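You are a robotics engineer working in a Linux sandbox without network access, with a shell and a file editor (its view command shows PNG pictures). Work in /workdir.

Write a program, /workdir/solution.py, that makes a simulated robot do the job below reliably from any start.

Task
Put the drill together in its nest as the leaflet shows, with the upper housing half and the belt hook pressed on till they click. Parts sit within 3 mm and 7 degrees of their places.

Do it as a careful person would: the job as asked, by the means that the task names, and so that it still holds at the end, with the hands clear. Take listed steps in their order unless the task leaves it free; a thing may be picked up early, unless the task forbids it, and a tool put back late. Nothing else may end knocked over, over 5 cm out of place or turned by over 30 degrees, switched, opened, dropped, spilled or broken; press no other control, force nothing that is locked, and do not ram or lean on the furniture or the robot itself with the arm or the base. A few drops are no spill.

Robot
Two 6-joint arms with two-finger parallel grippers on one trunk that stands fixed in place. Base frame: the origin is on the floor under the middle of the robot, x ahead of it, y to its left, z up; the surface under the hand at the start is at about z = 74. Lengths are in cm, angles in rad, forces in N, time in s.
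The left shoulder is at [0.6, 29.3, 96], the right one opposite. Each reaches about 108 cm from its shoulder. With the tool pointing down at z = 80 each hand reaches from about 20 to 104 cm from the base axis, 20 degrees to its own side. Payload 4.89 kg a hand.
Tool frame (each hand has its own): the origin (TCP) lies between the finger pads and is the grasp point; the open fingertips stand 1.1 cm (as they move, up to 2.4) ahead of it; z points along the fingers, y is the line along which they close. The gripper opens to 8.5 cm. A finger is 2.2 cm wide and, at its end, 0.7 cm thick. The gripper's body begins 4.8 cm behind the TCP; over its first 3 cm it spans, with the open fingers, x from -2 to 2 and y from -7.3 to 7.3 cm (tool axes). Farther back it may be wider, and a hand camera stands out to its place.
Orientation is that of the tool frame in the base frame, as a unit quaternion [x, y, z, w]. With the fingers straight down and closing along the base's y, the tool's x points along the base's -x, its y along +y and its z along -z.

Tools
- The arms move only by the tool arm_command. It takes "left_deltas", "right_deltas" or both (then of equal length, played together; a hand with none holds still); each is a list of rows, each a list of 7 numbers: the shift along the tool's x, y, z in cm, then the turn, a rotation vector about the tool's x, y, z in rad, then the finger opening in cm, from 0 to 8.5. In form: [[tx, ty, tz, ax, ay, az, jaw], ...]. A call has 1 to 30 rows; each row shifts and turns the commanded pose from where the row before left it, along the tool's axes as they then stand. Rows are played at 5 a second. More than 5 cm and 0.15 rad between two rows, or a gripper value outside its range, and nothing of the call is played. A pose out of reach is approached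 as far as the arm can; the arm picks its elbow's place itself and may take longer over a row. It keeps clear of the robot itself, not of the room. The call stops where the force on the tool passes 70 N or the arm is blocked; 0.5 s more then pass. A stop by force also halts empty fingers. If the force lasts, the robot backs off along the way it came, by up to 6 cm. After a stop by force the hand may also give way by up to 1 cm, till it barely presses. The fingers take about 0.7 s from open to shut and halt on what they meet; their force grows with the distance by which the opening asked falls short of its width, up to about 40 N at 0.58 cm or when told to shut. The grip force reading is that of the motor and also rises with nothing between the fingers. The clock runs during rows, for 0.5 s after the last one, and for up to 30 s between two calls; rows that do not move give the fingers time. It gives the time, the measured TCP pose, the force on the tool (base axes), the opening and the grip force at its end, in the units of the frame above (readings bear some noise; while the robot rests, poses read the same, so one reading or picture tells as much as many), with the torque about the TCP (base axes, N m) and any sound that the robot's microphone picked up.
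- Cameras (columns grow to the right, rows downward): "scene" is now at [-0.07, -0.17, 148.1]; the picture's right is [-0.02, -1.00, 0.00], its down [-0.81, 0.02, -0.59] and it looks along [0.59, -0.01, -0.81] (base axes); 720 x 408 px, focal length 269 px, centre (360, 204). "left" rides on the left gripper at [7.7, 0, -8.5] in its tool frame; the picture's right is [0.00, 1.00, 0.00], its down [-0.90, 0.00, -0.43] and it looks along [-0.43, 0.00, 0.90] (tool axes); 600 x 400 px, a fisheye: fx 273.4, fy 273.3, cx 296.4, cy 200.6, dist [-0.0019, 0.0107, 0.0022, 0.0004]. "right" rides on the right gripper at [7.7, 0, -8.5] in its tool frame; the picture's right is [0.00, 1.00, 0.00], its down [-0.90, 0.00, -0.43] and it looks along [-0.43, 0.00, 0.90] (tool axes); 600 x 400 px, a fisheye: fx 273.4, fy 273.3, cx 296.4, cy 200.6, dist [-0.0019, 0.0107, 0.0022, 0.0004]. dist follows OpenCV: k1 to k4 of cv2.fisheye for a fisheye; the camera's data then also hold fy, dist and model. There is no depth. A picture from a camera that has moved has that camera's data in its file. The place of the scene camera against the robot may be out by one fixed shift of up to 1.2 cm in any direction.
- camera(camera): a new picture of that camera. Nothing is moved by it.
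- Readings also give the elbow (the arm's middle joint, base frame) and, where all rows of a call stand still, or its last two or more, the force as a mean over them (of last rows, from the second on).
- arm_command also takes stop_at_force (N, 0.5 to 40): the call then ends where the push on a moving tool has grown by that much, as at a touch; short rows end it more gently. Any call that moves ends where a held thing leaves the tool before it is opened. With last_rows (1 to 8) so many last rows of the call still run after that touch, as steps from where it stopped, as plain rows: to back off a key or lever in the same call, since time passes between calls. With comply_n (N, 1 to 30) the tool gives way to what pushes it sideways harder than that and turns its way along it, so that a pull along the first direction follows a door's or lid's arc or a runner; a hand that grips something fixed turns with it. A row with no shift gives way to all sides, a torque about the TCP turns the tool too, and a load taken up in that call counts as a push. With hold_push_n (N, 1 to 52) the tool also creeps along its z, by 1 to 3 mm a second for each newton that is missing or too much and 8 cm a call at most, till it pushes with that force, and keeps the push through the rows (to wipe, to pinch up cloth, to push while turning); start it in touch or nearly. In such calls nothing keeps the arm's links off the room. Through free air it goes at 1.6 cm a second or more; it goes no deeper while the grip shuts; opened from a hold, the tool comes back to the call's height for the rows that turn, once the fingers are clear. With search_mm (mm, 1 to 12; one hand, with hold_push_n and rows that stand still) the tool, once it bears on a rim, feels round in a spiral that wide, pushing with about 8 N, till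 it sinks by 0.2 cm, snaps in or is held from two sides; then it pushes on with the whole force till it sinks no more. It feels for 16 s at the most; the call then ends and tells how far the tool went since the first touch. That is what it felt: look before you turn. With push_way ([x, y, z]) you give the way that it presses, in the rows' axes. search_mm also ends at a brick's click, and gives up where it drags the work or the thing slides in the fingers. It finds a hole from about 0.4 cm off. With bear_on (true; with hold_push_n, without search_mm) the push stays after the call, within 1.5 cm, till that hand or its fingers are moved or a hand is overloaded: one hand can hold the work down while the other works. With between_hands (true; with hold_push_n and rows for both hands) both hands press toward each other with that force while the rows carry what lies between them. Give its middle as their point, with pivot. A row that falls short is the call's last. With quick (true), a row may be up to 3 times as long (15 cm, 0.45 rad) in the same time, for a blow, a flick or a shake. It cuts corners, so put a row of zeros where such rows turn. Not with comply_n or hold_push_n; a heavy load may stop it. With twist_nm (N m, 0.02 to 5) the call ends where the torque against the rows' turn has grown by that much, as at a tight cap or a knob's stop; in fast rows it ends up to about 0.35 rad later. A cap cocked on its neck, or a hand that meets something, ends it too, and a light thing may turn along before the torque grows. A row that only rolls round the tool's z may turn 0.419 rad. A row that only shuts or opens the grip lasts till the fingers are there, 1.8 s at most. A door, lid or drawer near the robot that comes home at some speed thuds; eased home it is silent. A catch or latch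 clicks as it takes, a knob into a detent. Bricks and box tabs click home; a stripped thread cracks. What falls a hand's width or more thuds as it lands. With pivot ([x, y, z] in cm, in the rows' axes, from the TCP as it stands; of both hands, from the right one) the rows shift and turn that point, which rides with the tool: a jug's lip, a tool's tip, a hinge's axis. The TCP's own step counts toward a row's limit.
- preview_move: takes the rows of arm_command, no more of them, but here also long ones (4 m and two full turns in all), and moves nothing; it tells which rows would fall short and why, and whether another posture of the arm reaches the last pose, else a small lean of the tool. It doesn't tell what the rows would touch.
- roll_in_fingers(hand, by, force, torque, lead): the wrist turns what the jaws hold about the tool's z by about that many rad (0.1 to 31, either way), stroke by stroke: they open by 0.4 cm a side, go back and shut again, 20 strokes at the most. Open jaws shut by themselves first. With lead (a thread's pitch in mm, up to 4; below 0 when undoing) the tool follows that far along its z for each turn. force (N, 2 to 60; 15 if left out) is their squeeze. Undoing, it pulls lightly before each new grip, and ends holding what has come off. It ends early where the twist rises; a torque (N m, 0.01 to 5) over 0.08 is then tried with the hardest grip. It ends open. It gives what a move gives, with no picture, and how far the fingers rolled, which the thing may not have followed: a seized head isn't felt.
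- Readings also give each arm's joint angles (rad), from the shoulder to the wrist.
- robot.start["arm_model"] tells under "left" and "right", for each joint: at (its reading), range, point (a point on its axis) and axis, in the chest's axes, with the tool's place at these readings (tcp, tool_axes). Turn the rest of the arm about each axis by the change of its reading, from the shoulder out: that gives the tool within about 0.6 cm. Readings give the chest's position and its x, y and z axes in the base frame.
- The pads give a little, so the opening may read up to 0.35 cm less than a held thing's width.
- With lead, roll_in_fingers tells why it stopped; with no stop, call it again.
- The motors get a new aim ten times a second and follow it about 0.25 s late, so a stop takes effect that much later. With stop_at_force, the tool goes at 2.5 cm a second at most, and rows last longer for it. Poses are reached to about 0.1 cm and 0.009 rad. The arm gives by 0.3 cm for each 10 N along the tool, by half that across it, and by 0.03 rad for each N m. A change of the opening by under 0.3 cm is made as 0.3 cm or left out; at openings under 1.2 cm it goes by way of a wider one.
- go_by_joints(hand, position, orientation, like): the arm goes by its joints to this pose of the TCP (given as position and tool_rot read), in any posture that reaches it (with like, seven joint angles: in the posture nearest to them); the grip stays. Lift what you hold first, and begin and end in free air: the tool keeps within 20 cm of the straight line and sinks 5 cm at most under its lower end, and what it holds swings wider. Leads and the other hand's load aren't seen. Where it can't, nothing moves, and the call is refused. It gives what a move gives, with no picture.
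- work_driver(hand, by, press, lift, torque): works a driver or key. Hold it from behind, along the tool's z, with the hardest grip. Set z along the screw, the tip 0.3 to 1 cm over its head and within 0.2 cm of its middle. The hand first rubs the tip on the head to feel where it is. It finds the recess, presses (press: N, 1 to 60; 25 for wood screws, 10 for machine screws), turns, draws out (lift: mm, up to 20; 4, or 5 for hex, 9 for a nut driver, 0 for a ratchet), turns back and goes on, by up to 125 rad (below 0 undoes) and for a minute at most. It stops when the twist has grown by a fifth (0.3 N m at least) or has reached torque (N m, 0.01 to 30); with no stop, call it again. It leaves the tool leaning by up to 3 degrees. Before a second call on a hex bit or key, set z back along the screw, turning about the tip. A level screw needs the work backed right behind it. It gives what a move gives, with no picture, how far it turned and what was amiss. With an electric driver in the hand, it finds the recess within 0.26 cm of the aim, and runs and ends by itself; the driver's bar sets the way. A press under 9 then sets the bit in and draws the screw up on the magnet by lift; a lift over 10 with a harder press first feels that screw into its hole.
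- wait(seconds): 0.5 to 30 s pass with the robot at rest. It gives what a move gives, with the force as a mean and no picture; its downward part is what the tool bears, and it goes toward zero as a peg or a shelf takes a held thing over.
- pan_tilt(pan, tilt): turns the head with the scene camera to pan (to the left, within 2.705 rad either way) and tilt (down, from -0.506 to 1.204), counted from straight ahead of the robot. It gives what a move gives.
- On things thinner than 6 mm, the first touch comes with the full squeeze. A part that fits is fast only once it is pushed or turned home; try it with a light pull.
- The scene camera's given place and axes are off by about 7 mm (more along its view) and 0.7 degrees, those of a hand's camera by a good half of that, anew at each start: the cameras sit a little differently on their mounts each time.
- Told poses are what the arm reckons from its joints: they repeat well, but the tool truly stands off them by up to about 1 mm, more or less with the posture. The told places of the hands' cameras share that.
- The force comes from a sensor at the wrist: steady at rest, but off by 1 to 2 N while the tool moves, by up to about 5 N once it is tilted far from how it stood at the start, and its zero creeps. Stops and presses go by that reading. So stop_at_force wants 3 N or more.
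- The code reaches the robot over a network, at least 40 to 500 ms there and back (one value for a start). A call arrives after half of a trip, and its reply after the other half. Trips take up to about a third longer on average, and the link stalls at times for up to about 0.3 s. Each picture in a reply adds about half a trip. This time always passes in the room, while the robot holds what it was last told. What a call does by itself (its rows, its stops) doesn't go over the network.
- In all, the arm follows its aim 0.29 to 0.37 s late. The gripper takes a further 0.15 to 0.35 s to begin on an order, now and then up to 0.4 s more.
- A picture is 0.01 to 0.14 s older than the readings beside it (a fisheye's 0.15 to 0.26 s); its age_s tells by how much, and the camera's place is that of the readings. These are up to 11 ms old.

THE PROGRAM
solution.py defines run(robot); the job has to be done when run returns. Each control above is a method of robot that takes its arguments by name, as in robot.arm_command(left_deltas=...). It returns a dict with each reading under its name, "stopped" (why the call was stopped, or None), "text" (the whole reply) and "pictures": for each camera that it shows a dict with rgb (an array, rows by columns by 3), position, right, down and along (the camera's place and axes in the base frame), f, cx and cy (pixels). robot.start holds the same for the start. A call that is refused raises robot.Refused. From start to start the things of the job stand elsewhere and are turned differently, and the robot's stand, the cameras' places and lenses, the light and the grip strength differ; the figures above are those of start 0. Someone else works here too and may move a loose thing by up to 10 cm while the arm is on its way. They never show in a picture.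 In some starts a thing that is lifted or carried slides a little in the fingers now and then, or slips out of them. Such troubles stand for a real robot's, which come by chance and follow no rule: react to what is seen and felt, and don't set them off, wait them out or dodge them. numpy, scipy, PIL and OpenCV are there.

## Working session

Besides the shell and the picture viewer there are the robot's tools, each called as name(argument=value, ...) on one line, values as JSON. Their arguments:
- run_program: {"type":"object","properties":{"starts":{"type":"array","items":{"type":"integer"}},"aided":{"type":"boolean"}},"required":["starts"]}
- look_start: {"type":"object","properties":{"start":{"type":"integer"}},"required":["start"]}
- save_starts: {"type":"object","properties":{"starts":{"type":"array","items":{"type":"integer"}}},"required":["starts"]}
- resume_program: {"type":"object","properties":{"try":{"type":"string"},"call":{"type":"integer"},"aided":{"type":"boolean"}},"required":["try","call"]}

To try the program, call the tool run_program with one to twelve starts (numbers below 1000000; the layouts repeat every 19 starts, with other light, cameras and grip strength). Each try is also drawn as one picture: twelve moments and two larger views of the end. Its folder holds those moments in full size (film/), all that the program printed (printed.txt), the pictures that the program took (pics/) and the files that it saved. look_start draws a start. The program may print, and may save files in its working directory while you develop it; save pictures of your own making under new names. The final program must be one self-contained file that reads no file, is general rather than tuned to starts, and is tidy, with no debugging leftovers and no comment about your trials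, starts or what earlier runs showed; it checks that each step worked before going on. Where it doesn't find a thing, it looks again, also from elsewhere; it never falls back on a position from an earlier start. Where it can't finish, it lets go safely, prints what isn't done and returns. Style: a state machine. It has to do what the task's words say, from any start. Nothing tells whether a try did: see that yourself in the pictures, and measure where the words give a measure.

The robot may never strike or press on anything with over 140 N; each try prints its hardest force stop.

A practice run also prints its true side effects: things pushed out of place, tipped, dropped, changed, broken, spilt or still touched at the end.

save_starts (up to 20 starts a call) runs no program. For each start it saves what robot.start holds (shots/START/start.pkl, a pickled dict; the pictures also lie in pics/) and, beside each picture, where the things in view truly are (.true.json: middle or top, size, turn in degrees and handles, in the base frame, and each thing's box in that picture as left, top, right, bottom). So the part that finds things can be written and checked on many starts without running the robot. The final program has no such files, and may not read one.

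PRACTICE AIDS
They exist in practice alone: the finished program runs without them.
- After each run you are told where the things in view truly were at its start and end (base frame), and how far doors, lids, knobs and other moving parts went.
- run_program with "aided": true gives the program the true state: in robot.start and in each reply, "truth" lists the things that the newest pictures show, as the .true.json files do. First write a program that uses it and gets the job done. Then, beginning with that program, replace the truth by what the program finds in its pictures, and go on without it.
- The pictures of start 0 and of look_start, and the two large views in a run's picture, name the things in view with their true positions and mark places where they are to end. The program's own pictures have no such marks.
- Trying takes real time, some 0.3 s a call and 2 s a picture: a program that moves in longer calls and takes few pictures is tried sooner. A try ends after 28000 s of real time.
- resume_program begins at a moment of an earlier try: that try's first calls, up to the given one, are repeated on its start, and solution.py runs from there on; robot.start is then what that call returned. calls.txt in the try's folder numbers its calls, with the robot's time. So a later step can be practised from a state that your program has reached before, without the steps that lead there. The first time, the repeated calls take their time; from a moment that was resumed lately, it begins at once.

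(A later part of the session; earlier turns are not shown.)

```bash
cd /workdir && cat src/e_arms.py src/f_parts.py
```

```text
# ----------------------------------------------------------------------------
# The arms: reach, clearance and moves.
# ----------------------------------------------------------------------------

CRUISE = TABLE + 7.5    # Nothing that lies or stands loose on the table is higher.
DOWN = pose_of(rotation=np.diag([-1.0, 1.0, -1.0]))
OPEN = 8.5


class Setback(Exception):
    """Something did not go as planned."""


def gap(a, b, most):
    """The clearance between two bodies, up to `most`."""
    if np.linalg.norm(a.position - b.position) > a.shape.radius + b.shape.radius + most:
        return most
    relative = inverse(b.pose) @ a.pose
    most = b.shape.gap_to(carry(relative, a.shape.probes), most)
    return a.shape.gap_to(carry(inverse(relative), b.shape.probes), most)


def clearance(body, obstacles, most):
    """The clearance of a body from the table and the obstacles, up to `most`."""
    least = min(most, body.lowest() - TABLE)
    for obstacle in obstacles:
        if least <= 0:
            break
        least = gap(body, obstacle, least)
    return least


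def hand_at(pose, opening):
    return Body(hand_shape(round(opening, 1)), pose)


class Posture:
    """How an arm stands for a pose of its tool, with the elbow up."""

    UPPER, FORE, WRIST, TOOL, OFFSET = 42.5, 39.2, 10.0, 24.2, 13.4

    def __init__(self, side, pose):
        base = np.array([6.0, 42.0 * side, 96.0])
        wrist = pose[:3, 3] - self.TOOL * pose[:3, 2]
        distance = max(np.linalg.norm((wrist - base)[:2]), self.OFFSET)
        self.pan = heading(wrist - base) + side * np.degrees(np.arcsin(self.OFFSET / distance))
        outward, across = turn("z", self.pan)[:3, :2].T
        link = unit(np.cross(pose[:3, 2], across))
        knuckle = wrist - self.WRIST * link
        span = np.hypot((knuckle - base) @ outward, knuckle[2] - base[2])
        cos = (span ** 2 - self.UPPER ** 2 - self.FORE ** 2) / (2 * self.UPPER * self.FORE)
        self.bend = np.degrees(np.arccos(np.clip(cos, -1, 1)))
        self.roll = np.degrees(np.arctan2(-link @ pose[:3, 1], -link @ pose[:3, 0]))
        self.joints = np.array([wrist, knuckle, knuckle + side * 12.7 * across])
        self.possible = distance > 28 and 16 < self.bend < 150 and abs(self.roll) < 168


class Arm:
    """One arm with its gripper and camera. Poses are those that the camera tells."""

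    def __init__(self, robot, name, readings):
        self.robot, self.name, self.readings = robot, name, readings
        self.side = 1 if name == "left" else -1
        self.mount = Mount()
        self.offset = np.zeros(6)
        self.jaw = OPEN
        self.load = None
        self.clicked = self.popped = False

    def reading(self, key):
        return np.array(self.readings[f"{self.name}_{key}"], float)

    def told_pose(self):
        return pose_of(self.reading("position"),
                       Rotation.from_quat(self.reading("tool_rot")).as_matrix())

    @property
    def pose(self):
        return shift(*self.mount.bias) @ nudged(self.told_pose(), self.offset)

    @property
    def width(self):
        return float(np.clip(self.reading("grip_width"), 0, OPEN))

    @property
    def force(self):
        return self.reading("ft_force")

    def view_of(self, picture):
        view = View(picture, self.mount, self.width, [self.load] if self.load else [])
        self.offset = step_between(self.told_pose(), view.reading @ TOOL_IN_CAMERA)
        return view

    def look(self):
        return self.view_of(self.robot.camera(camera=self.name)["pictures"][self.name])

    def posture(self, pose):
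        return Posture(self.side, pose)

    def play(self, rows, **options):
        """Play rows of shift and turn; tells why they were stopped, if they were."""
        rows = [[float(v) for v in row] + [float(self.jaw)] for row in rows]
        for first in range(0, len(rows), 30):
            reply = self.robot.arm_command(**{f"{self.name}_deltas": rows[first:first + 30]}, **options)
            self.readings.update(reply)
            heard = str(reply.get("heard"))
            self.clicked |= "snap" in heard or "click" in heard
            self.popped |= "pop" in heard
            if reply["stopped"]:
                return reply["stopped"]
        return None

    def move(self, *waypoints, stride=4.5, rest=2, **options):
        """Go straight from waypoint to waypoint."""
        rows, here = [], self.pose
        for waypoint in waypoints:
            distance, angle = apart(here, waypoint)
            for pose in between(here, waypoint, int(max(distance / stride, angle / 8)) + 1):
                rows.append(step_between(np.eye(4), inverse(here) @ pose))
                here = pose
        return self.play(rows + [np.zeros(6)] * rest, **options)

    def settle(self, target):
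        """Creep up on a target close by. The arm moves in steps of about 1 mm and half
        a degree, so the demands are eased from try to try."""
        for ease in (1.0, 1.2, 1.4, 1.7, 2.0):
            step = step_between(self.pose, target)
            if np.linalg.norm(step[:2]) < 0.04 * ease and abs(step[3:]).max() < 0.004 * ease:
                return
            self.move(nudged(self.pose, 0.7 * step), rest=1)

    def push(self, force, rows, **options):
        """Bear down with a force for some rows."""
        self.play([np.zeros(6)] * rows, hold_push_n=force, push_way=(-self.pose[2, :3]).tolist(), **options)

    def set_jaw(self, opening):
        self.jaw = float(np.clip(opening, 0, OPEN))
        self.play([np.zeros(6)] * 4)

    def bodies_at(self, pose):
        """The hand and its load at a pose of the tool."""
        bodies = [hand_at(pose, max(self.width, self.jaw))]
        return bodies + ([Body(self.load.shape, pose @ self.load.pose)] if self.load else [])

    def ease(self, pose):
        """0 for a pose that the arm takes at ease, less for one at the end of its reach."""
        posture = self.posture(pose)
        if not posture.possible:
            return -np.inf
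        return -0.02 * max(0, 45 - posture.bend) - 0.001 * abs(posture.roll) - 0.001 * abs(posture.pan)

    def stands_clear(self, pose, obstacles):
        posture = self.posture(pose)
        return posture.possible and all(
            o.shape.gap_to(carry(inverse(o.pose), posture.joints), 8) >= 8 for o in obstacles)

    def can_be_at(self, pose, obstacles, margin):
        return (self.stands_clear(pose, obstacles)
                and all(clearance(b, obstacles, margin) >= margin for b in self.bodies_at(pose)))

    def lift_needed(self, pose, floor):
        """How far a pose has to rise for hand and load to be above a height."""
        lowest = min(body.lowest() for body in self.bodies_at(pose))
        return max(0.0, floor - lowest)

    def raised(self, pose, floor):
        """A pose raised above a floor, or as far towards it as the arm reaches."""
        lifts = np.linspace(self.lift_needed(pose, floor), self.lift_needed(pose, CRUISE), 8)
        poses = [shift(z=lift) @ pose for lift in lifts]
        return next((p for p in poses if self.posture(p).possible), poses[-1])

    def routes(self, start, target):
        """Ways to a target, the shortest first: up, across and down again."""
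        for floor in (CRUISE, CRUISE + 5, CRUISE + 11, CRUISE + 21):
            first, last = self.raised(start, floor), self.raised(target, floor)
            yield [first, last, target]
            middle = shift(*(first[:3, 3] + last[:3, 3]) / 2)
            rolls = [self.posture(p).roll for p in (first, last)]
            for back, roll in itertools.product((0, 12), (np.mean(rolls), *rolls)):
                place = shift(x=-back) @ middle @ DOWN
                place = place @ turn("z", self.posture(place).roll - roll)
                yield [first, self.raised(place, floor), last, target]

    def route_to(self, target, obstacles):
        start = self.pose
        for route in self.routes(start, target):
            poses = [route[0]]
            for a, b in zip(route[:-2], route[1:-1]):
                distance, angle = apart(a, b)
                poses += between(a, b, int(max(distance / 2.5, angle / 12)) + 1)
            rolls = [self.posture(p).roll for p in poses]
            if abs(np.diff(rolls)).max() < 60 and all(self.can_be_at(p, obstacles, 0.8) for p in poses[1:]):
                return route
        return None

    def travel(self, target, obstacles):
        route = self.route_to(target, obstacles)
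        if route is None:
            raise Setback(f"the {self.name} arm has no free way")
        stopped = self.move(*route)
        if stopped or apart(self.pose, target)[0] > 1.0:
            raise Setback(f"the {self.name} arm did not arrive: {stopped}")
# ----------------------------------------------------------------------------
# The parts, and what is known of the table.
# ----------------------------------------------------------------------------

SAME = np.eye(4)
HOUSING_IN_NEST = shift(-0.835, 0.465, 4.8)


class Handle:
    """A box within a part, by whose opposite faces it can be taken. axes names the
    directions in which the fingers may close, and final those that do for putting it in;
    cost tells how poor a hold it gives."""

    def __init__(self, xs, ys, zs, axes, final="", yaw=0.0, cost=0.0):
        self.pose = shift(*np.mean([xs, ys, zs], axis=1)) @ turn("z", yaw)
        self.half = np.ptp([xs, ys, zs], axis=1) / 2
        self.axes, self.final, self.cost = axes, final, cost


class Part(Body):
    """A part of the drill. Its axes are those of the housing once it is put in.
    goal: its place in the housing; travel: how far it goes down into that place;
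    rests: other ways in which it can lie; twins: half turns that leave it the same;
    proud: how far it stands above its place until it is pressed home, at its press_spot;
    drop: how far above its place it is let go, as the fingers meet the rim;
    stance: how it is best stood upright on the table."""

    def __init__(self, name, shape, goal=(0, 0, 0), travel=0.0, handles=(), rests=(), twins="",
                 proud=0.0, press_spot=None, drop=0.0, stance=SAME):
        super().__init__(shape, SAME, name=name)
        self.goal, self.travel, self.handles = shift(*goal), travel, handles
        self.proud, self.press_spot, self.drop, self.stance = proud, press_spot, drop, stance
        self.rests = [SAME, *rests]
        self.twins = [SAME, *(turn(axis, 180) for axis in twins)]
        self.found = self.seated = self.clicked = False
        self.last_seen = None
        self.tries = 0

    def lost(self, place):
        self.found, self.seated, self.last_seen = False, False, place

    @property
    def small(self):
        return self.shape.radius < 5

    def off_from(self, pose, other):
        """The distance and the angle between two poses of this part."""
        return min((apart(pose @ twin, other) for twin in self.twins), key=lambda off: off[1])

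    def lies_at(self, pose):
        """Take a measured pose. The drive unit is round, so its roll is left out."""
        if self.name == "drive unit":
            across = unit(np.cross(UP, pose[:3, 0]))
            pose = pose_of(pose[:3, 3], np.c_[pose[:3, 0], across, np.cross(pose[:3, 0], across)])
        self.pose, self.found = pose, True
        self.pose = shift(z=max(0.0, TABLE - self.lowest())) @ pose


def drill_parts():
    """The parts in the order of the leaflet."""
    sides = [turn("x", 90), turn("y", 90)]
    grip = about(2.13, -1.31), about(0.9, -1.63)
    return [
        Part("lower housing half", lower_half_shape(), (0, 0, 0), 4.0,
             [Handle(*grip, (-0.9, 0), "x", "x", yaw=-13)]),
        Part("drive unit", drive_shape(), (5.45, 6.86, -0.05), 2.6,
             [Handle(about(1.1, x), about(radius), (-0.6, 0.0), "y", final, cost=0.9 * (abs(x) - 2))
              for x, radius, final in ((-2, 2.25, "y"), (-3, 2.25, "y"), (-4.2, 2.25, ""), (4.6, 2.1, ""))],
             drop=1.0, stance=turn("y", -2.8)),
        Part("speed trigger", trigger_shape(), (0.445, 1.64, 0), 1.0,
             [Handle((-2.25, -0.22), about(1.32), about(0.93), "yz", "y"),
              Handle((-2.25, 2.2), (-0.66, 1.05), about(0.45), "x")],
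             [turn("x", 90), turn("x", -90), turn("x", 180), turn("y", -90)]),
        Part("motor controller", controller_shape(), (-1.635, -2.76, 0.07), 1.0,
             [Handle(about(1.0), about(1.7), about(0.88), "xyz", "x")], sides + [turn("x", 180)], "z"),
        Part("terminal block", terminal_shape(), (-0.575, -8.755, 0), 1.4,
             [Handle(about(1.76), about(0.63), about(1.37), "xyz", "y")], sides, "xyz"),
        Part("lamp module", lamp_shape(), (2.915, -8.45, 0), 1.0,
             [Handle(about(0.53), about(0.675), about(0.92), "xyz", "y")], sides, "xyz"),
        Part("gear selector", selector_shape(), (1.845, 9.86, 0), 0.9,
             [Handle(about(1.175), (-0.45, 0), about(0.85), "xz", "x"),
              Handle(about(0.56), about(0.45), about(0.28), "y")],
             sides + [turn("x", -90), turn("x", -130)], "y", stance=turn("x", -3)),
        Part("reversing bar", bar_shape(), (-0.385, 3.93, 0), 2.8,
             [Handle(about(0.49), about(0.29), (1.0, 2.74), "xy", "x"),
              Handle(about(0.49), about(0.29), (-2.74, -1.0), "xy", "x")], sides, "xyz"),
        Part("upper housing half", upper_half_shape(), (0, 0, 0), 2.9,
             [Handle(*grip, (0, 1.1), "x", "x", yaw=-13)], proud=0.3, press_spot=(-1.1, -0.4, 2.3)),
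        Part("belt hook", hook_shape(), (0.04, -6.79, 4.7), 0.6,
             [Handle(about(0.84), (-2.86, -1.38), (-0.7, 0.6), "xz", "x"),
              Handle(about(0.7), about(2.86), about(0.3), "y")],
             [turn("y", 90), turn("y", -90), turn("x", 180)], proud=0.18, press_spot=(0, -2.12, 0.6))]


def lying(shape, rest, floor):
    """The pose of a shape that lies on a floor with its middle over the origin."""
    pose = rest @ shift(*-shape.middle)
    return shift(z=floor - carry(pose, shape.corners)[:, 2].min()) @ pose


def guesses_near(shape, rests, place, floor, spread, yaws=(-180, 180)):
    """Poses on a grid around a place, in each rest and turned every way."""
    step = 1.5 * coarseness(shape)
    offsets = step * np.arange(-np.ceil(spread / step), np.ceil(spread / step) + 1)
    turns = np.arange(*yaws, np.degrees(2 * step / np.linalg.norm(shape.high - shape.low)))
    poses = np.array([turn("z", a) @ lying(shape, rest, floor) for rest in rests for a in turns])
    places = np.array([shift(place[0] + x, place[1] + y) for x in offsets for y in offsets
                       if np.hypot(x, y) < spread + step / 2])
    return (places[:, None] @ poses).reshape(-1, 4, 4)


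class Scene:
    """The fixtures, the leaflet and the parts, as far as they have been seen."""

    def __init__(self):
        self.fixture = Part("nest", fixture_shape())
        self.leaflet = Part("leaflet", leaflet_shape())
        self.parts = drill_parts()
        self.lower, *self.inner, self.upper, self.hook = self.parts

    def goal_of(self, part):
        housing = self.fixture.pose @ HOUSING_IN_NEST if part is self.lower else self.lower.pose
        return housing @ part.goal

    def at_goal(self, part):
        distance, angle = part.off_from(part.pose, self.goal_of(part))
        return distance < 0.29 + part.proud and angle < 6

    def bodies(self, *but):
        return [b for b in (self.fixture, self.leaflet, *self.parts) if b.found and b not in but]

    def loose(self, *but):
        return [p for p in self.parts if p.found and not p.seated and p not in but]

    def floor_at(self, part, place):
        """The height of the table, the plate or the housing under a place."""
        if self.lower.found and part is not self.lower and part.small:
            x, y, z = carry(inverse(self.lower.pose), place)
            if self.lower.shape.gap_to(np.array([(x, y, -0.5)]), 2) < (1 if z > -2 else 0):
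                return self.lower.position[2] - 0.6
        local = carry(inverse(self.fixture.pose), place)
        for xs, ys, top, _ in PLATES:
            if xs[0] < local[0] < xs[1] and ys[0] < local[1] < ys[1]:
                return TABLE + top + CHAMFER
        return TABLE

    @staticmethod
    def showing(backdrops, place, count):
        """The backdrops of the views that show a place best."""
        points = place + np.vstack([np.eye(3), -np.eye(3)[:2]])

        def worth(backdrop):
            view = backdrop.view
            distances = np.linalg.norm(points - view.eye, axis=1)
            ranges = view.sample(backdrop.ranges * backdrop.plain, view.pixels(points), cv2.INTER_NEAREST)
            return ((ranges > distances - 0.5) / distances).mean()
        return [b for b in sorted(backdrops, key=worth, reverse=True)[:count] if worth(b) > 0]

    def match_at(self, part, place, spread, backdrops):
        """The best match of a part that lies about a place. Lying flat counts as
        likelier than leaning on something."""
        shape, others = part.shape, self.bodies(part)
        guesses = guesses_near(shape, part.rests, place, self.floor_at(part, place), spread)
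        if part.found:
            guesses = np.concatenate([guesses, [part.pose]])
        leaning = locate(shape, guesses, backdrops, others, leeway(9, 0.5, 10, 90))
        place = carry(leaning.pose, shape.middle)
        floor = self.floor_at(part, place)
        if not part.small or floor > TABLE + 1:
            return leaning
        flat = locate(shape, guesses_near(shape, part.rests, place, floor, 0.5), backdrops, others,
                      leeway(9, 0.12, 0.3, 90))
        alike = part.off_from(flat.pose, leaning.pose)[1] < 25
        if flat.merit < leaning.merit - 0.1 * abs(leaning.merit) * alike:
            return leaning
        flat.pose = shift(z=floor - Body(shape, flat.pose).lowest()) @ flat.pose
        return flat

    def backdrops(self, part, views, wary=False):
        return [Backdrop(view, self.bodies(part) + view.loads, wary) for view in views]

    def search(self, part, views):
        """Matches of a part anywhere in the views, the best first."""
        backdrops = self.backdrops(part, views, wary=True)
        size = part.shape.high - part.shape.low
        plane = shift(z=min(size.min() / 2, 2) + 0.6) @ self.fixture.pose
        places = likely_places(part.shape, backdrops, plane, 8 if part.small else 3)
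        if part.last_seen is not None:
            floor = self.floor_at(part, part.last_seen)
            if floor > TABLE + 1:
                places += likely_places(part.shape, backdrops, shift(z=floor - TABLE - 0.6) @ plane, 4)
        matches = [self.match_at(part, place, 0.4 + 0.17 * size.max(), best)
                   for place in places if (best := self.showing(backdrops, place, 3))]
        return sorted((m for m in matches if m.quality > 0.15), key=lambda match: -match.merit)

    def review(self, views, *but):
        """Give up for lost the loose parts that the views do not show where they were."""
        for part in self.loose(*but):
            near = [view for view in views if np.linalg.norm(view.eye - part.middle) < 32]
            if near:
                match = self.match_of(part, part.pose, near)
                if match.share > 0.5 and match.quality < 0:
                    part.lost(part.middle)

    def find_fixture(self, views):
        guesses = guesses_near(self.fixture.shape, [SAME], (68, -10), TABLE, 42)
        return locate(self.fixture.shape, guesses, [Backdrop(view, []) for view in views], [],
                      leeway(9, 0.3, 0.3, 90))

    def find_leaflet(self, views):
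        """The leaflet stands behind the nest and faces it."""
        guesses = guesses_near(self.leaflet.shape, [SAME], (0, 29), 0, 24, (-40, 40))
        backdrops = [Backdrop(view, [self.fixture]) for view in views]
        return locate(self.leaflet.shape, self.fixture.pose @ guesses, backdrops, [self.fixture],
                      leeway(9, 0.1, 0.1, 90))

    def refit(self, part, views):
        """The pose in which the views show a part that can hardly have moved."""
        evidence = [Evidence(backdrop, part.shape, part.middle, part.shape.radius + 1)
                    for backdrop in self.backdrops(part, views)]
        poses = []
        for x, y in itertools.product((0, 0.22, -0.22), repeat=2):
            seen = Body(part.shape, shift(x, y) @ part.pose)
            fit(views, [seen], [leeway(0.2, 0.001, 0.01, 0.5)], (5, 4, 3, 2, 1.5),
                self.bodies(part) + views[-1].loads, priors=[part.pose])
            poses.append(seen.pose)
        return max(poses, key=lambda pose: Match(pose, evidence).merit)

    def match_of(self, part, pose, views):
        """How well the views agree with a part at a pose."""
        middle = carry(pose, part.shape.middle)
        return Match(pose, [Evidence(backdrop, part.shape, middle, part.shape.radius + 1)
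                            for backdrop in self.backdrops(part, views)])
```

```bash
cd /workdir && cat src/d_search.py src/g_plans.py
```

```text
# ----------------------------------------------------------------------------
# Searching the pictures for things.
# ----------------------------------------------------------------------------

# Colours relative to the mat on the table, as logarithms: brightness and its spread,
# red over green, green over blue, and the spreads of saturation and of hue.
COLOURS = {
    "table": (-0.05, 0.2, 0.0, 0.0, 0.018, 0.018),
    "glow": (-0.3, 0.3, 0.08, 0.07, 0.07, 0.025),
    "plate": (0.12, 0.23, 0.06, 0.06, 0.022, 0.022),
    "cream": (0.42, 0.27, 0.1, 0.16, 0.04, 0.02),
    "paper": (0.55, 0.25, 0.08, 0.11, 0.05, 0.03),
    "white": (0.52, 0.24, 0.08, 0.09, 0.035, 0.022),
    "metal": (-0.08, 0.38, 0.07, 0.06, 0.03, 0.024),
    "black": (-0.85, 0.24, 0.06, 0.05, 0.03, 0.028),
    "dark": (-0.72, 0.22, -0.01, 0.03, 0.07, 0.07),
    "yellow": (0.17, 0.3, 0.13, 0.38, 0.17, 0.04),
    "gold": (-0.4, 0.3, -0.05, -0.1, 0.3, 0.12),
    "blue": (-0.15, 0.24, -0.36, -0.35, 0.16, 0.06),
    "green": (-0.48, 0.35, -0.36, 0.3, 0.22, 0.11),
    "ember": (-0.15, 0.26, 0.8, 0.58, 0.28, 0.1),
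    "red": (-0.35, 0.26, 1.12, 0.16, 0.33, 0.07),
    "orange": (-0.25, 0.45, 0.49, 1.35, 0.55, 0.13),
}


def likelihood(tints, colour):
    """The logarithm of how likely each pixel's tint is for a colour."""
    light, light_spread, a, b, along, across = COLOURS[colour]
    u, v = map(float, unit((a + 1e-6, b)))
    da, db = tints[1] - a, tints[2] - b
    square = (((tints[0] - light) / light_spread) ** 2 + ((da * u + db * v) / along) ** 2
              + ((db * u - da * v) / across) ** 2)
    return -5 * np.log1p(square / 7) - float(np.log(light_spread * along * across))


def grown(image, pixels):
    return cv2.dilate(image, np.ones((2 * pixels + 1,) * 2, np.uint8))


class Backdrop:
    """What a view would show if only the known bodies were there. A wary one leaves
    out the leaflet, whose pictures look like the parts."""

    def __init__(self, view, bodies, wary=True):
        self.view = view
        faces, planes, colours = self.draw(bodies)
        rays = view.local_rays() @ np.float32(view.camera[:3, :3].T)
        planes = np.float32(np.c_[planes[:, :3], planes[:, :3] @ view.eye + planes[:, 3]])[faces]
        slopes = np.minimum(np.einsum("ijk,ijk->ij", planes[..., :3], rays), -1e-3)
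        self.ranges = -planes[..., 3] / slopes * view.free()
        names, labels = np.unique(colours, return_inverse=True)
        masks = {name: np.uint8(labels == i)[faces] for i, name in enumerate(names)}
        masks["glow"] = masks["table"] & grown(masks.get("orange", masks["table"] * 0), 30)
        mat = (masks["table"] & view.free() > 0) & (self.ranges < 1.8 * (view.eye[2] - TABLE))
        logs = np.log(cv2.GaussianBlur(np.float32(view.rgb), (0, 0), 0.6) + 10)
        logs -= np.median(logs[mat if mat.sum() > 500 else view.free() > 0][::7], axis=0)
        self.tints = logs.mean(2), logs[..., 0] - logs[..., 1], logs[..., 1] - logs[..., 2]
        self.plain = np.float32(view.free() & (1 - grown(masks.get("paper", masks["table"] * 0) * wary, 6)))
        self.seams = np.float32(grown(faces, 2) != cv2.erode(faces, np.ones((5, 5), np.uint8)))
        self.busy = cv2.GaussianBlur(np.hypot(*view.edge_fields()) ** 2 * (1 - self.seams), (0, 0), 2)
        self.expected = np.full(faces.shape, -1, np.float32)
        for name in COLOURS:
            usual = grown(masks[name], 2) * (1.2 - 2 * self.busy).clip(0, 1) if name in masks else 0
            self.expected = np.maximum(self.expected, likelihood(self.tints, name) - 3 * (1 - usual))

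    def draw(self, bodies):
        """The image of face numbers, with each face's plane and colour."""
        view, found = self.view, []
        for body in bodies:
            shape, pose = body.shape, body.pose_in(view)
            points = carry(pose, shape.face_points)
            pixels = np.int32(view.pixels(points).clip(-2000, 2000) * 8)
            planes = shape.face_planes @ inverse(pose)
            for i in np.flatnonzero(planes @ np.r_[view.eye, 1] > 0):
                span = slice(*shape.face_starts[i:i + 2])
                found.append((points[span, 2].max() + 0.1 * planes[i, 2], pixels[span], planes[i],
                              shape.face_colours[i]))
        found.sort(key=lambda face: face[0])
        faces = np.zeros(view.rgb.shape[:2], np.uint16)
        for number, face in enumerate(found, 1):
            cv2.fillPoly(faces, [face[1]], number, shift=3)
        return faces, np.array([np.r_[UP, -TABLE]] + [f[2] for f in found]), ["table"] + [f[3] for f in found]

    def hints(self, colour, window=np.s_[:, :]):
        """From -1 to 1: how much better a colour explains each pixel than the backdrop."""
        odds = likelihood([t[window] for t in self.tints], colour)
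        return np.tanh((odds - self.expected[window]) / 2.5) * self.plain[window]

    def edges(self, window=np.s_[:, :]):
        """The edges as two fields, the cosine and sine of twice their direction."""
        weights = self.plain[window] * (1 - 0.6 * self.seams[window])
        return [field[window] * weights for field in self.view.edge_fields()]


class Evidence:
    """The signs of a shape around a place in one view."""

    def __init__(self, backdrop, shape, place, reach):
        self.view, self.shape = backdrop.view, shape
        distance = np.linalg.norm(place - self.view.eye)
        self.scale = self.view.focal[0] / distance
        half = 1.3 * self.scale * reach + 4
        size = np.array(self.view.rgb.shape[1::-1])
        middle = self.view.pixels(place)
        self.low = np.int32(middle - half).clip(0, size - 8)
        high = np.int32(middle + half).clip(self.low + 8, size)
        window = np.s_[self.low[1]:high[1], self.low[0]:high[0]]
        self.maps = backdrop.edges(window) + [backdrop.hints(c, window) for c in shape.colours]
        self.ranges = np.pad((backdrop.ranges * backdrop.plain)[window][1:-1, 1:-1], 1)
        self.blur, self.soft_maps = None, None

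    def blurred(self, blur):
        """The maps, blurred by a length in space; edges keep their height."""
        if blur != self.blur:
            sigma = max(blur * self.scale, 0.6)
            maps = np.array([cv2.GaussianBlur(m, (0, 0), sigma) for m in self.maps])
            maps[:2] *= np.hypot(sigma, 0.9) / 0.9
            maps[:2] /= np.maximum(np.hypot(*maps[:2]), 1)
            self.blur, self.soft_maps = blur, maps.reshape(len(maps), -1)
        return self.soft_maps

    def measure(self, poses, marks, blur):
        """For each pose: the colour signs and the area in sight, the edge signs and
        the length of edge in sight, and the whole area."""
        local = np.float32(inverse(self.view.camera) @ poses)
        maps, looked_up = self.blurred(blur), []
        for rows in marks:
            points = carry(local, rows[..., :3])
            pixels = self.view.image_of(points)
            cells = np.int32(pixels + 0.5 - self.low).clip(0, np.array(self.ranges.shape[::-1]) - 1)
            cells = cells[..., 1] * self.ranges.shape[1] + cells[..., 0]
            distances = np.sqrt(np.einsum("...k,...k", points, points))
            looked_up.append((pixels, cells, distances < self.ranges.ravel()[cells] + 0.3 + 2 * blur))
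        (_, skin, skin_shown), (starts, edge, edge_shown), (ends, _, _) = looked_up
        areas, lengths = marks[0][..., 3] * skin_shown, marks[1][..., 3] * edge_shown
        du, dv = np.moveaxis(ends - starts, -1, 0)
        along = (maps[0][edge] * (dv * dv - du * du) - maps[1][edge] * 2 * du * dv) / (du * du + dv * dv + 1e-9)
        colour = maps[2 + np.int32(marks[0][..., 4]), skin]
        sums = colour * areas, areas, along * lengths, lengths, marks[0][..., 3]
        return np.array([s.sum(-1) for s in sums])

    def roughly(self, poses, blur):
        sights = np.einsum("nji,nj->ni", poses[:, :3, :3], self.view.eye - poses[:, :3, 3]) - self.shape.middle
        keys, which = np.unique(np.int8(np.round(4 * unit(sights))), axis=0, return_inverse=True)
        marks = zip(*(self.shape.marks_towards(tuple(key)) for key in keys))
        return self.measure(poses, [np.array(rows)[which.ravel()] for rows in marks], blur)

    def exactly(self, pose):
        marks = self.shape.marks(carry(inverse(pose), self.view.eye))
        return self.measure(pose[None], [rows[None] for rows in marks], 0.0)[:, 0]


class Match:
    """How well a pose of a shape agrees with the evidence."""

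    def __init__(self, pose, evidence):
        self.pose = pose
        weights = unit([e.scale for e in evidence]) ** 2
        sums = weights @ np.array([e.exactly(pose) for e in evidence])
        self.merit = merit(evidence[0].shape, sums)
        colour, area, edges, length, whole = sums
        self.share = area / (whole + 0.01)
        self.edges = edges / (length + 1)
        self.quality = 0.5 * colour / (area + 0.3) + self.edges


def merit(shape, sums):
    colour, _, edges, length, _ = sums
    return colour + (0.3 + 0.04 * shape.radius) * (edges - 0.15 * length)


def nudged_all(poses, steps):
    moved = poses.copy()
    moved[:, :3, 3] += steps[:, :3]
    moved[:, :3, :3] = spin(steps[:, 3:]) @ poses[:, :3, :3]
    return moved


def best_distinct(shape, poses, merits, count, distance):
    """The best poses that differ from each other."""
    corners = carry(poses, shape.middle + (shape.high - shape.low) / 2 * np.array([[1, 1, 1], [1, -1, -1], [-1, 1, -1]]))
    left, chosen = np.argsort(-merits), []
    while len(left) and len(chosen) < count:
        chosen.append(left[0])
        left = left[np.linalg.norm(corners[left] - corners[left[0]], axis=2).max(1) > distance]
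    return poses[chosen]


def coarseness(shape):
    return 0.17 + 0.03 * np.linalg.norm(shape.high - shape.low)


def locate(shape, guesses, backdrops, others, freedom):
    """The best match of a shape near the guessed poses. freedom tells how far its
    height and lean may be from the guesses."""
    middles = carry(guesses, shape.middle[None])[:, 0]
    place = middles.mean(0)
    radius = np.linalg.norm(shape.high - shape.low) / 2
    reach = radius + np.linalg.norm(middles - place, axis=1).max() + 0.5
    evidence = [Evidence(b, shape, place, reach) for b in backdrops]
    weights = unit([e.scale for e in evidence]) ** 2

    def merits(poses, blur):
        return np.concatenate([
            sum(w * merit(shape, e.roughly(poses[i:i + 1500], blur)) for w, e in zip(weights, evidence))
            for i in range(0, len(poses), 1500)])

    random = np.random.default_rng(0)
    blur, poses = coarseness(shape), guesses
    for count in (16, 8, 4):
        poses = best_distinct(shape, poses, merits(poses, blur), count, 2.5 * blur)
        spread = np.minimum(freedom, 1.2 * blur * np.repeat([1, 1.2 / radius], 3))
        for _ in range(3):
            steps = random.normal(size=(len(poses), 36, 6)) * spread
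            tried = merits(nudged_all(np.repeat(poses, 36, 0), steps.reshape(-1, 6)), blur)
            best = np.argsort(-tried.reshape(-1, 36), axis=1)[:, :5, None]
            poses = nudged_all(poses, np.take_along_axis(steps, best, 1).mean(1))
            poses[:, 2, 3] += (TABLE - 0.1 - carry(poses, shape.corners)[..., 2].min(1)).clip(0)
        blur /= 2
    matches = []
    for pose in best_distinct(shape, poses, merits(poses, blur), 3, 4 * blur):
        body = Body(shape, pose)
        first = np.clip(3 * blur * max(e.scale for e in evidence), 3, 12)
        fit([b.view for b in backdrops], [body], [np.minimum(freedom, leeway(4 * blur, 4 * blur, 6, 6))],
            np.geomspace(first, 1.5, 6), others)
        matches.append(Match(body.pose, evidence))
    return max(matches, key=lambda match: match.merit)


def likely_places(shape, backdrops, plane, count):
    """Where on a plane over the bench the colours and edges of a shape gather."""
    size = np.sort(shape.high - shape.low)[1:].prod() ** 0.5
    cell = 0.25 + size / 30
    grid = carry(plane, np.stack(np.meshgrid(*(np.arange(*span, cell) for span in BENCH), [0]), -1)[:, :, 0])
    total, weight = 0.0, 1e-6
    for backdrop in backdrops:
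        view = backdrop.view
        signs = np.max([backdrop.hints(c) for c in shape.colours], axis=0).clip(0)
        signs += backdrop.busy
        pixels, distances = view.pixels(grid), np.linalg.norm(grid - view.eye, axis=2)
        shown = view.sample(backdrop.ranges * backdrop.plain, pixels, cv2.INTER_NEAREST) > distances - 0.5
        total += view.sample(cv2.GaussianBlur(signs, (0, 0), 1), pixels) * shown / distances ** 3
        weight += shown / distances ** 3
    near, far = (cv2.GaussianBlur(total / weight, (0, 0), share * size / cell) for share in (0.3, 0.8))
    signs = np.float32(near - far)
    peaks = np.argwhere(signs == grown(signs, int(0.5 * size / cell) + 1))
    return [grid[i, j] for i, j in peaks[np.argsort(-signs[tuple(peaks.T)])[:count]]]
# ----------------------------------------------------------------------------
# Planning how to take a part and where to put it.
# ----------------------------------------------------------------------------

APPROACH = 2.5      # The last stretch to a part goes along the fingers.
ROOM_FOR_DRILL = Shape([box((-7, 14.5), (4, 10.5), (-5, 5), "orange"), box((-5, 5), (-10.5, 4), (-5, 5), "orange")],
                       spacing=1.0, patch=1.0)
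LET_GO = 0.7        # How much wider than a part the fingers open to let it go.


class Grip:
    """A pose of the tool in a part's frame, with the width between the pads and the
    middle of what they cover."""

    def __init__(self, pose, width, pinch, worth, final):
        self.pose, self.width, self.pinch, self.worth, self.final = pose, width, pinch, worth, final
        self.tips = carry(pose, [(x, y * (width / 2 + 1), finger_reach(width)) for x in (-1.1, 1.1) for y in (-1, 1)])


@functools.lru_cache(maxsize=None)
def grips_on(part):
    """The grips whose pads cover enough of a handle's faces."""
    grips = []
    for handle in part.handles:
        for name, sign, pitch in itertools.product(handle.axes, (1, -1), range(0, 360, 15)):
            axis = "xyz".index(name)
            closing, along = sign * np.eye(3)[axis], np.eye(3)[axis - 1]
            turned = pose_of(rotation=np.c_[np.cross(closing, along), closing, along]) @ turn("y", pitch)
            face = (np.indices((11, 11, 11)).reshape(3, -1).T - 5) / 5.5
            x, _, z = (face[face[:, axis] == 0] * handle.half @ turned[:3, :3]).T
            width, area = 2 * handle.half[axis], 4 * handle.half.prod() / handle.half[axis]
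            asides = (0, 0.4, -0.4, 0.7, -0.7, 1.0, -1.0) if part.small else (0,)
            for aside, tip in itertools.product(asides, np.arange(z.min(), z.max() + 0.5, 0.12)):
                held = (abs(x - aside) < 1.1) & (z < tip) & (z > tip - 3)
                if area * held.mean() > (0.07 if part.small else 0.9):
                    worth = np.log(min(area * held.mean(), 2.5)) - 0.5 * abs(aside) - 0.05 * abs(tip) - handle.cost
                    pose = handle.pose @ turned @ shift(aside, 0, tip - finger_reach(width))
                    pinch = carry(handle.pose @ turned, (x[held].mean(), 0, z[held].mean()))
                    grips.append(Grip(pose, width, pinch, worth, name in handle.final))
    return grips


class Plan:
    """An arm takes a part by a grip and brings it to a target pose."""

    def __init__(self, arm, part, grip, opening, target, final):
        self.arm, self.part, self.grip, self.opening = arm, part, grip, opening
        self.aim, self.target, self.final = target, target, final
        self.misses = 0

    def tool_at_target(self):
        return self.target @ inverse(self.arm.load.pose)

    def height_left(self):
        return self.arm.pose[2, 3] - self.tool_at_target()[2, 3]


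class Planner:
    """Finds the plans that keep hands and parts clear of everything else."""

    def __init__(self, scene, arms):
        self.scene, self.arms = scene, arms

    @staticmethod
    def fits(arm, tools, opening, obstacles, margin):
        return (all(arm.stands_clear(tool, obstacles) for tool in (tools[0], shift(z=9) @ tools[0]))
                and all(clearance(hand_at(tool, opening), obstacles, margin) >= margin for tool in tools))

    def opening_for(self, arm, pose, grip, obstacles, margin):
        """The opening with which the arm can get at a part, if there is one."""
        tool = pose @ grip.pose
        before = tool @ shift(z=-APPROACH)
        if not self.fits(arm, [tool], grip.width, obstacles, min(margin, 0.12)):
            return None
        for extra in (1.6, 0.8):
            way = [tool @ shift(z=-margin), before, *(shift(z=z) @ p for p in (tool, before) for z in (2, 4.5))]
            if self.fits(arm, way, grip.width + extra, obstacles, margin):
                return grip.width + extra
        return None

    def can_put(self, arm, tool, grip, obstacles, margin):
        way = [shift(z=z) @ tool for z in (0, 1.5, 3.5, 6)]
        return self.fits(arm, way, grip.width + LET_GO, obstacles, margin)

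    def candidates(self, part, pose, target, final):
        """The grips that point downward at both ends of a move, the best first."""
        grips = [g for g in grips_on(part) if g.final or not final]
        poses, tips = np.array([g.pose for g in grips]), np.array([g.tips for g in grips])
        worth = np.array([g.worth for g in grips])
        for place, limit, cost in ((pose, 65, 0.012), (target, 32 if final else 65, 0.05 if final else 0.02)):
            tools = place @ poses
            lean = np.degrees(np.arccos(-tools[:, 2, 2].clip(-1, 1)))
            floor = Body(part.shape, place).lowest() - (0 if place is target else 0.5)
            if final and place is target and part.small:
                floor = max(floor, self.scene.lower.position[2])
            room = carry(place, tips)[..., 2].min(1) - floor
            bad = (lean > limit) | (abs(tools[:, 2, 1]) > 0.55) | (room < 0.08)
            worth = np.where(bad, -np.inf, worth - cost * lean - (0 if final else 4) * (0.35 - room).clip(0))
        return [(worth[i], grips[i]) for i in np.argsort(-worth) if np.isfinite(worth[i])]

    def best(self, part, pose, targets, final, obstacles):
        """The best plan that brings a part from a pose to one of the targets."""
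        options = [(worth + arm.ease(pose @ grip.pose) + arm.ease(target @ grip.pose), arm, grip, target)
                   for target in targets for worth, grip in self.candidates(part, pose, target, final)
                   for arm in self.arms]
        options = sorted((o for o in options if np.isfinite(o[0])), key=lambda o: -o[0])
        opening_for = functools.lru_cache(maxsize=None)(
            lambda arm, grip, margin: self.opening_for(arm, pose, grip, obstacles, margin))
        for margin, slack in ((0.4, 0.8), (0.15, 9)):
            for worth, arm, grip, target in options:
                if worth < options[0][0] - slack:
                    break
                if opening_for(arm, grip, margin) and self.can_put(arm, target @ grip.pose, grip, obstacles, 0.07):
                    return Plan(arm, part, grip, opening_for(arm, grip, margin), target, final)
        return None

    def direct(self, part, pose, obstacles):
        """A plan that puts a part straight into its place."""
        target = shift(z=part.drop) @ self.scene.goal_of(part)
        return self.best(part, pose, [target @ twin for twin in part.twins], True, obstacles)

    def room_for_drill(self):
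        return Body(ROOM_FOR_DRILL, self.scene.fixture.pose @ HOUSING_IN_NEST)

    def free_spots(self, part, rest, obstacles):
        """Poses on the bare table with room for the hand all round, the handiest first."""
        frame = self.scene.fixture.pose
        room = 4.5 if part.small else 3.0
        places = carry(frame, np.stack(np.meshgrid(*(np.arange(a + 9, b - 9, 3.0) for a, b in BENCH), [0]), -1))
        places = [p for p in places.reshape(-1, 3)
                  if all(np.isfinite(arm.ease(shift(*p[:2], TABLE + 2) @ DOWN)) for arm in self.arms)]
        places.sort(key=lambda p: np.linalg.norm(p[:2] - (50, 0)) + 0.4 * np.linalg.norm(p - part.position))
        for place in places:
            poses = [shift(*place[:2]) @ turn("z", yaw) @ lying(part.shape, rest, TABLE) for yaw in range(0, 360, 45)]
            poses = [p for p in poses
                     if all(gap(Body(part.shape, p), o, room) >= room for o in [*obstacles, self.room_for_drill()])]
            if poses:
                yield poses

    def aside(self, part, obstacles):
        """A plan that lays a part on a free spot, set upright or nearer to it if it can."""
        for rest in rests_towards_upright(part, part.pose):
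            twins = [t for t in part.twins if (rest @ t)[2, :3] @ part.pose[2, :3] > -0.25]
            twins = {tuple((rest @ t)[2, :3].round() + 0): t for t in twins}.values()
            for spots in itertools.islice(self.free_spots(part, rest, obstacles), 0, 12, 4):
                plan = self.best(part, part.pose, [s @ t for s in spots for t in twins], False, obstacles)
                if plan:
                    return plan
        return None

    def for_part(self, part, final, obstacles):
        return (final and self.direct(part, part.pose, obstacles)) or self.aside(part, obstacles)

    def blocker(self, part, final):
        """The loose part without which there would be a plan for this one."""
        near = sorted(self.scene.loose(part), key=lambda other: gap(part, other, 8))
        return next((other for other in near if gap(part, other, 8) < 8
                     and self.for_part(part, final, self.scene.bodies(part, other))), None)

    def spot_for_load(self, plan):
        """A free spot on which an arm can lay down what it holds."""
        arm, obstacles = plan.arm, self.scene.bodies()
        for rest in rests_towards_upright(plan.part, arm.pose @ arm.load.pose):
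            for spots in itertools.islice(self.free_spots(plan.part, rest, obstacles), 8):
                for spot in sorted(spots, key=lambda s: -arm.ease(s @ inverse(arm.load.pose))):
                    tool = spot @ inverse(arm.load.pose)
                    if (self.can_put(arm, tool, plan.grip, obstacles, 0.02)
                            and arm.route_to(shift(z=4) @ tool, obstacles)):
                        return spot
        return None


def rests_towards_upright(part, pose):
    """The rests that a part can be given in one move, the most upright first."""
    up = pose[2, :3]
    rests = [rest @ twin for rest in (part.stance, *part.rests[1:]) for twin in part.twins]
    upright = max(part.twins, key=lambda twin: twin[2, :3] @ up)
    near = sorted((r for r in rests if r[2, :3] @ up > -0.25),
                  key=lambda r: -(r[2, :3] @ upright[2, :3] + 0.3 * r[2, :3] @ up))
    return near[:1] + [r for r in near[1:] if r[2, :3] @ up > 0.85][:1] or [part.stance]
```

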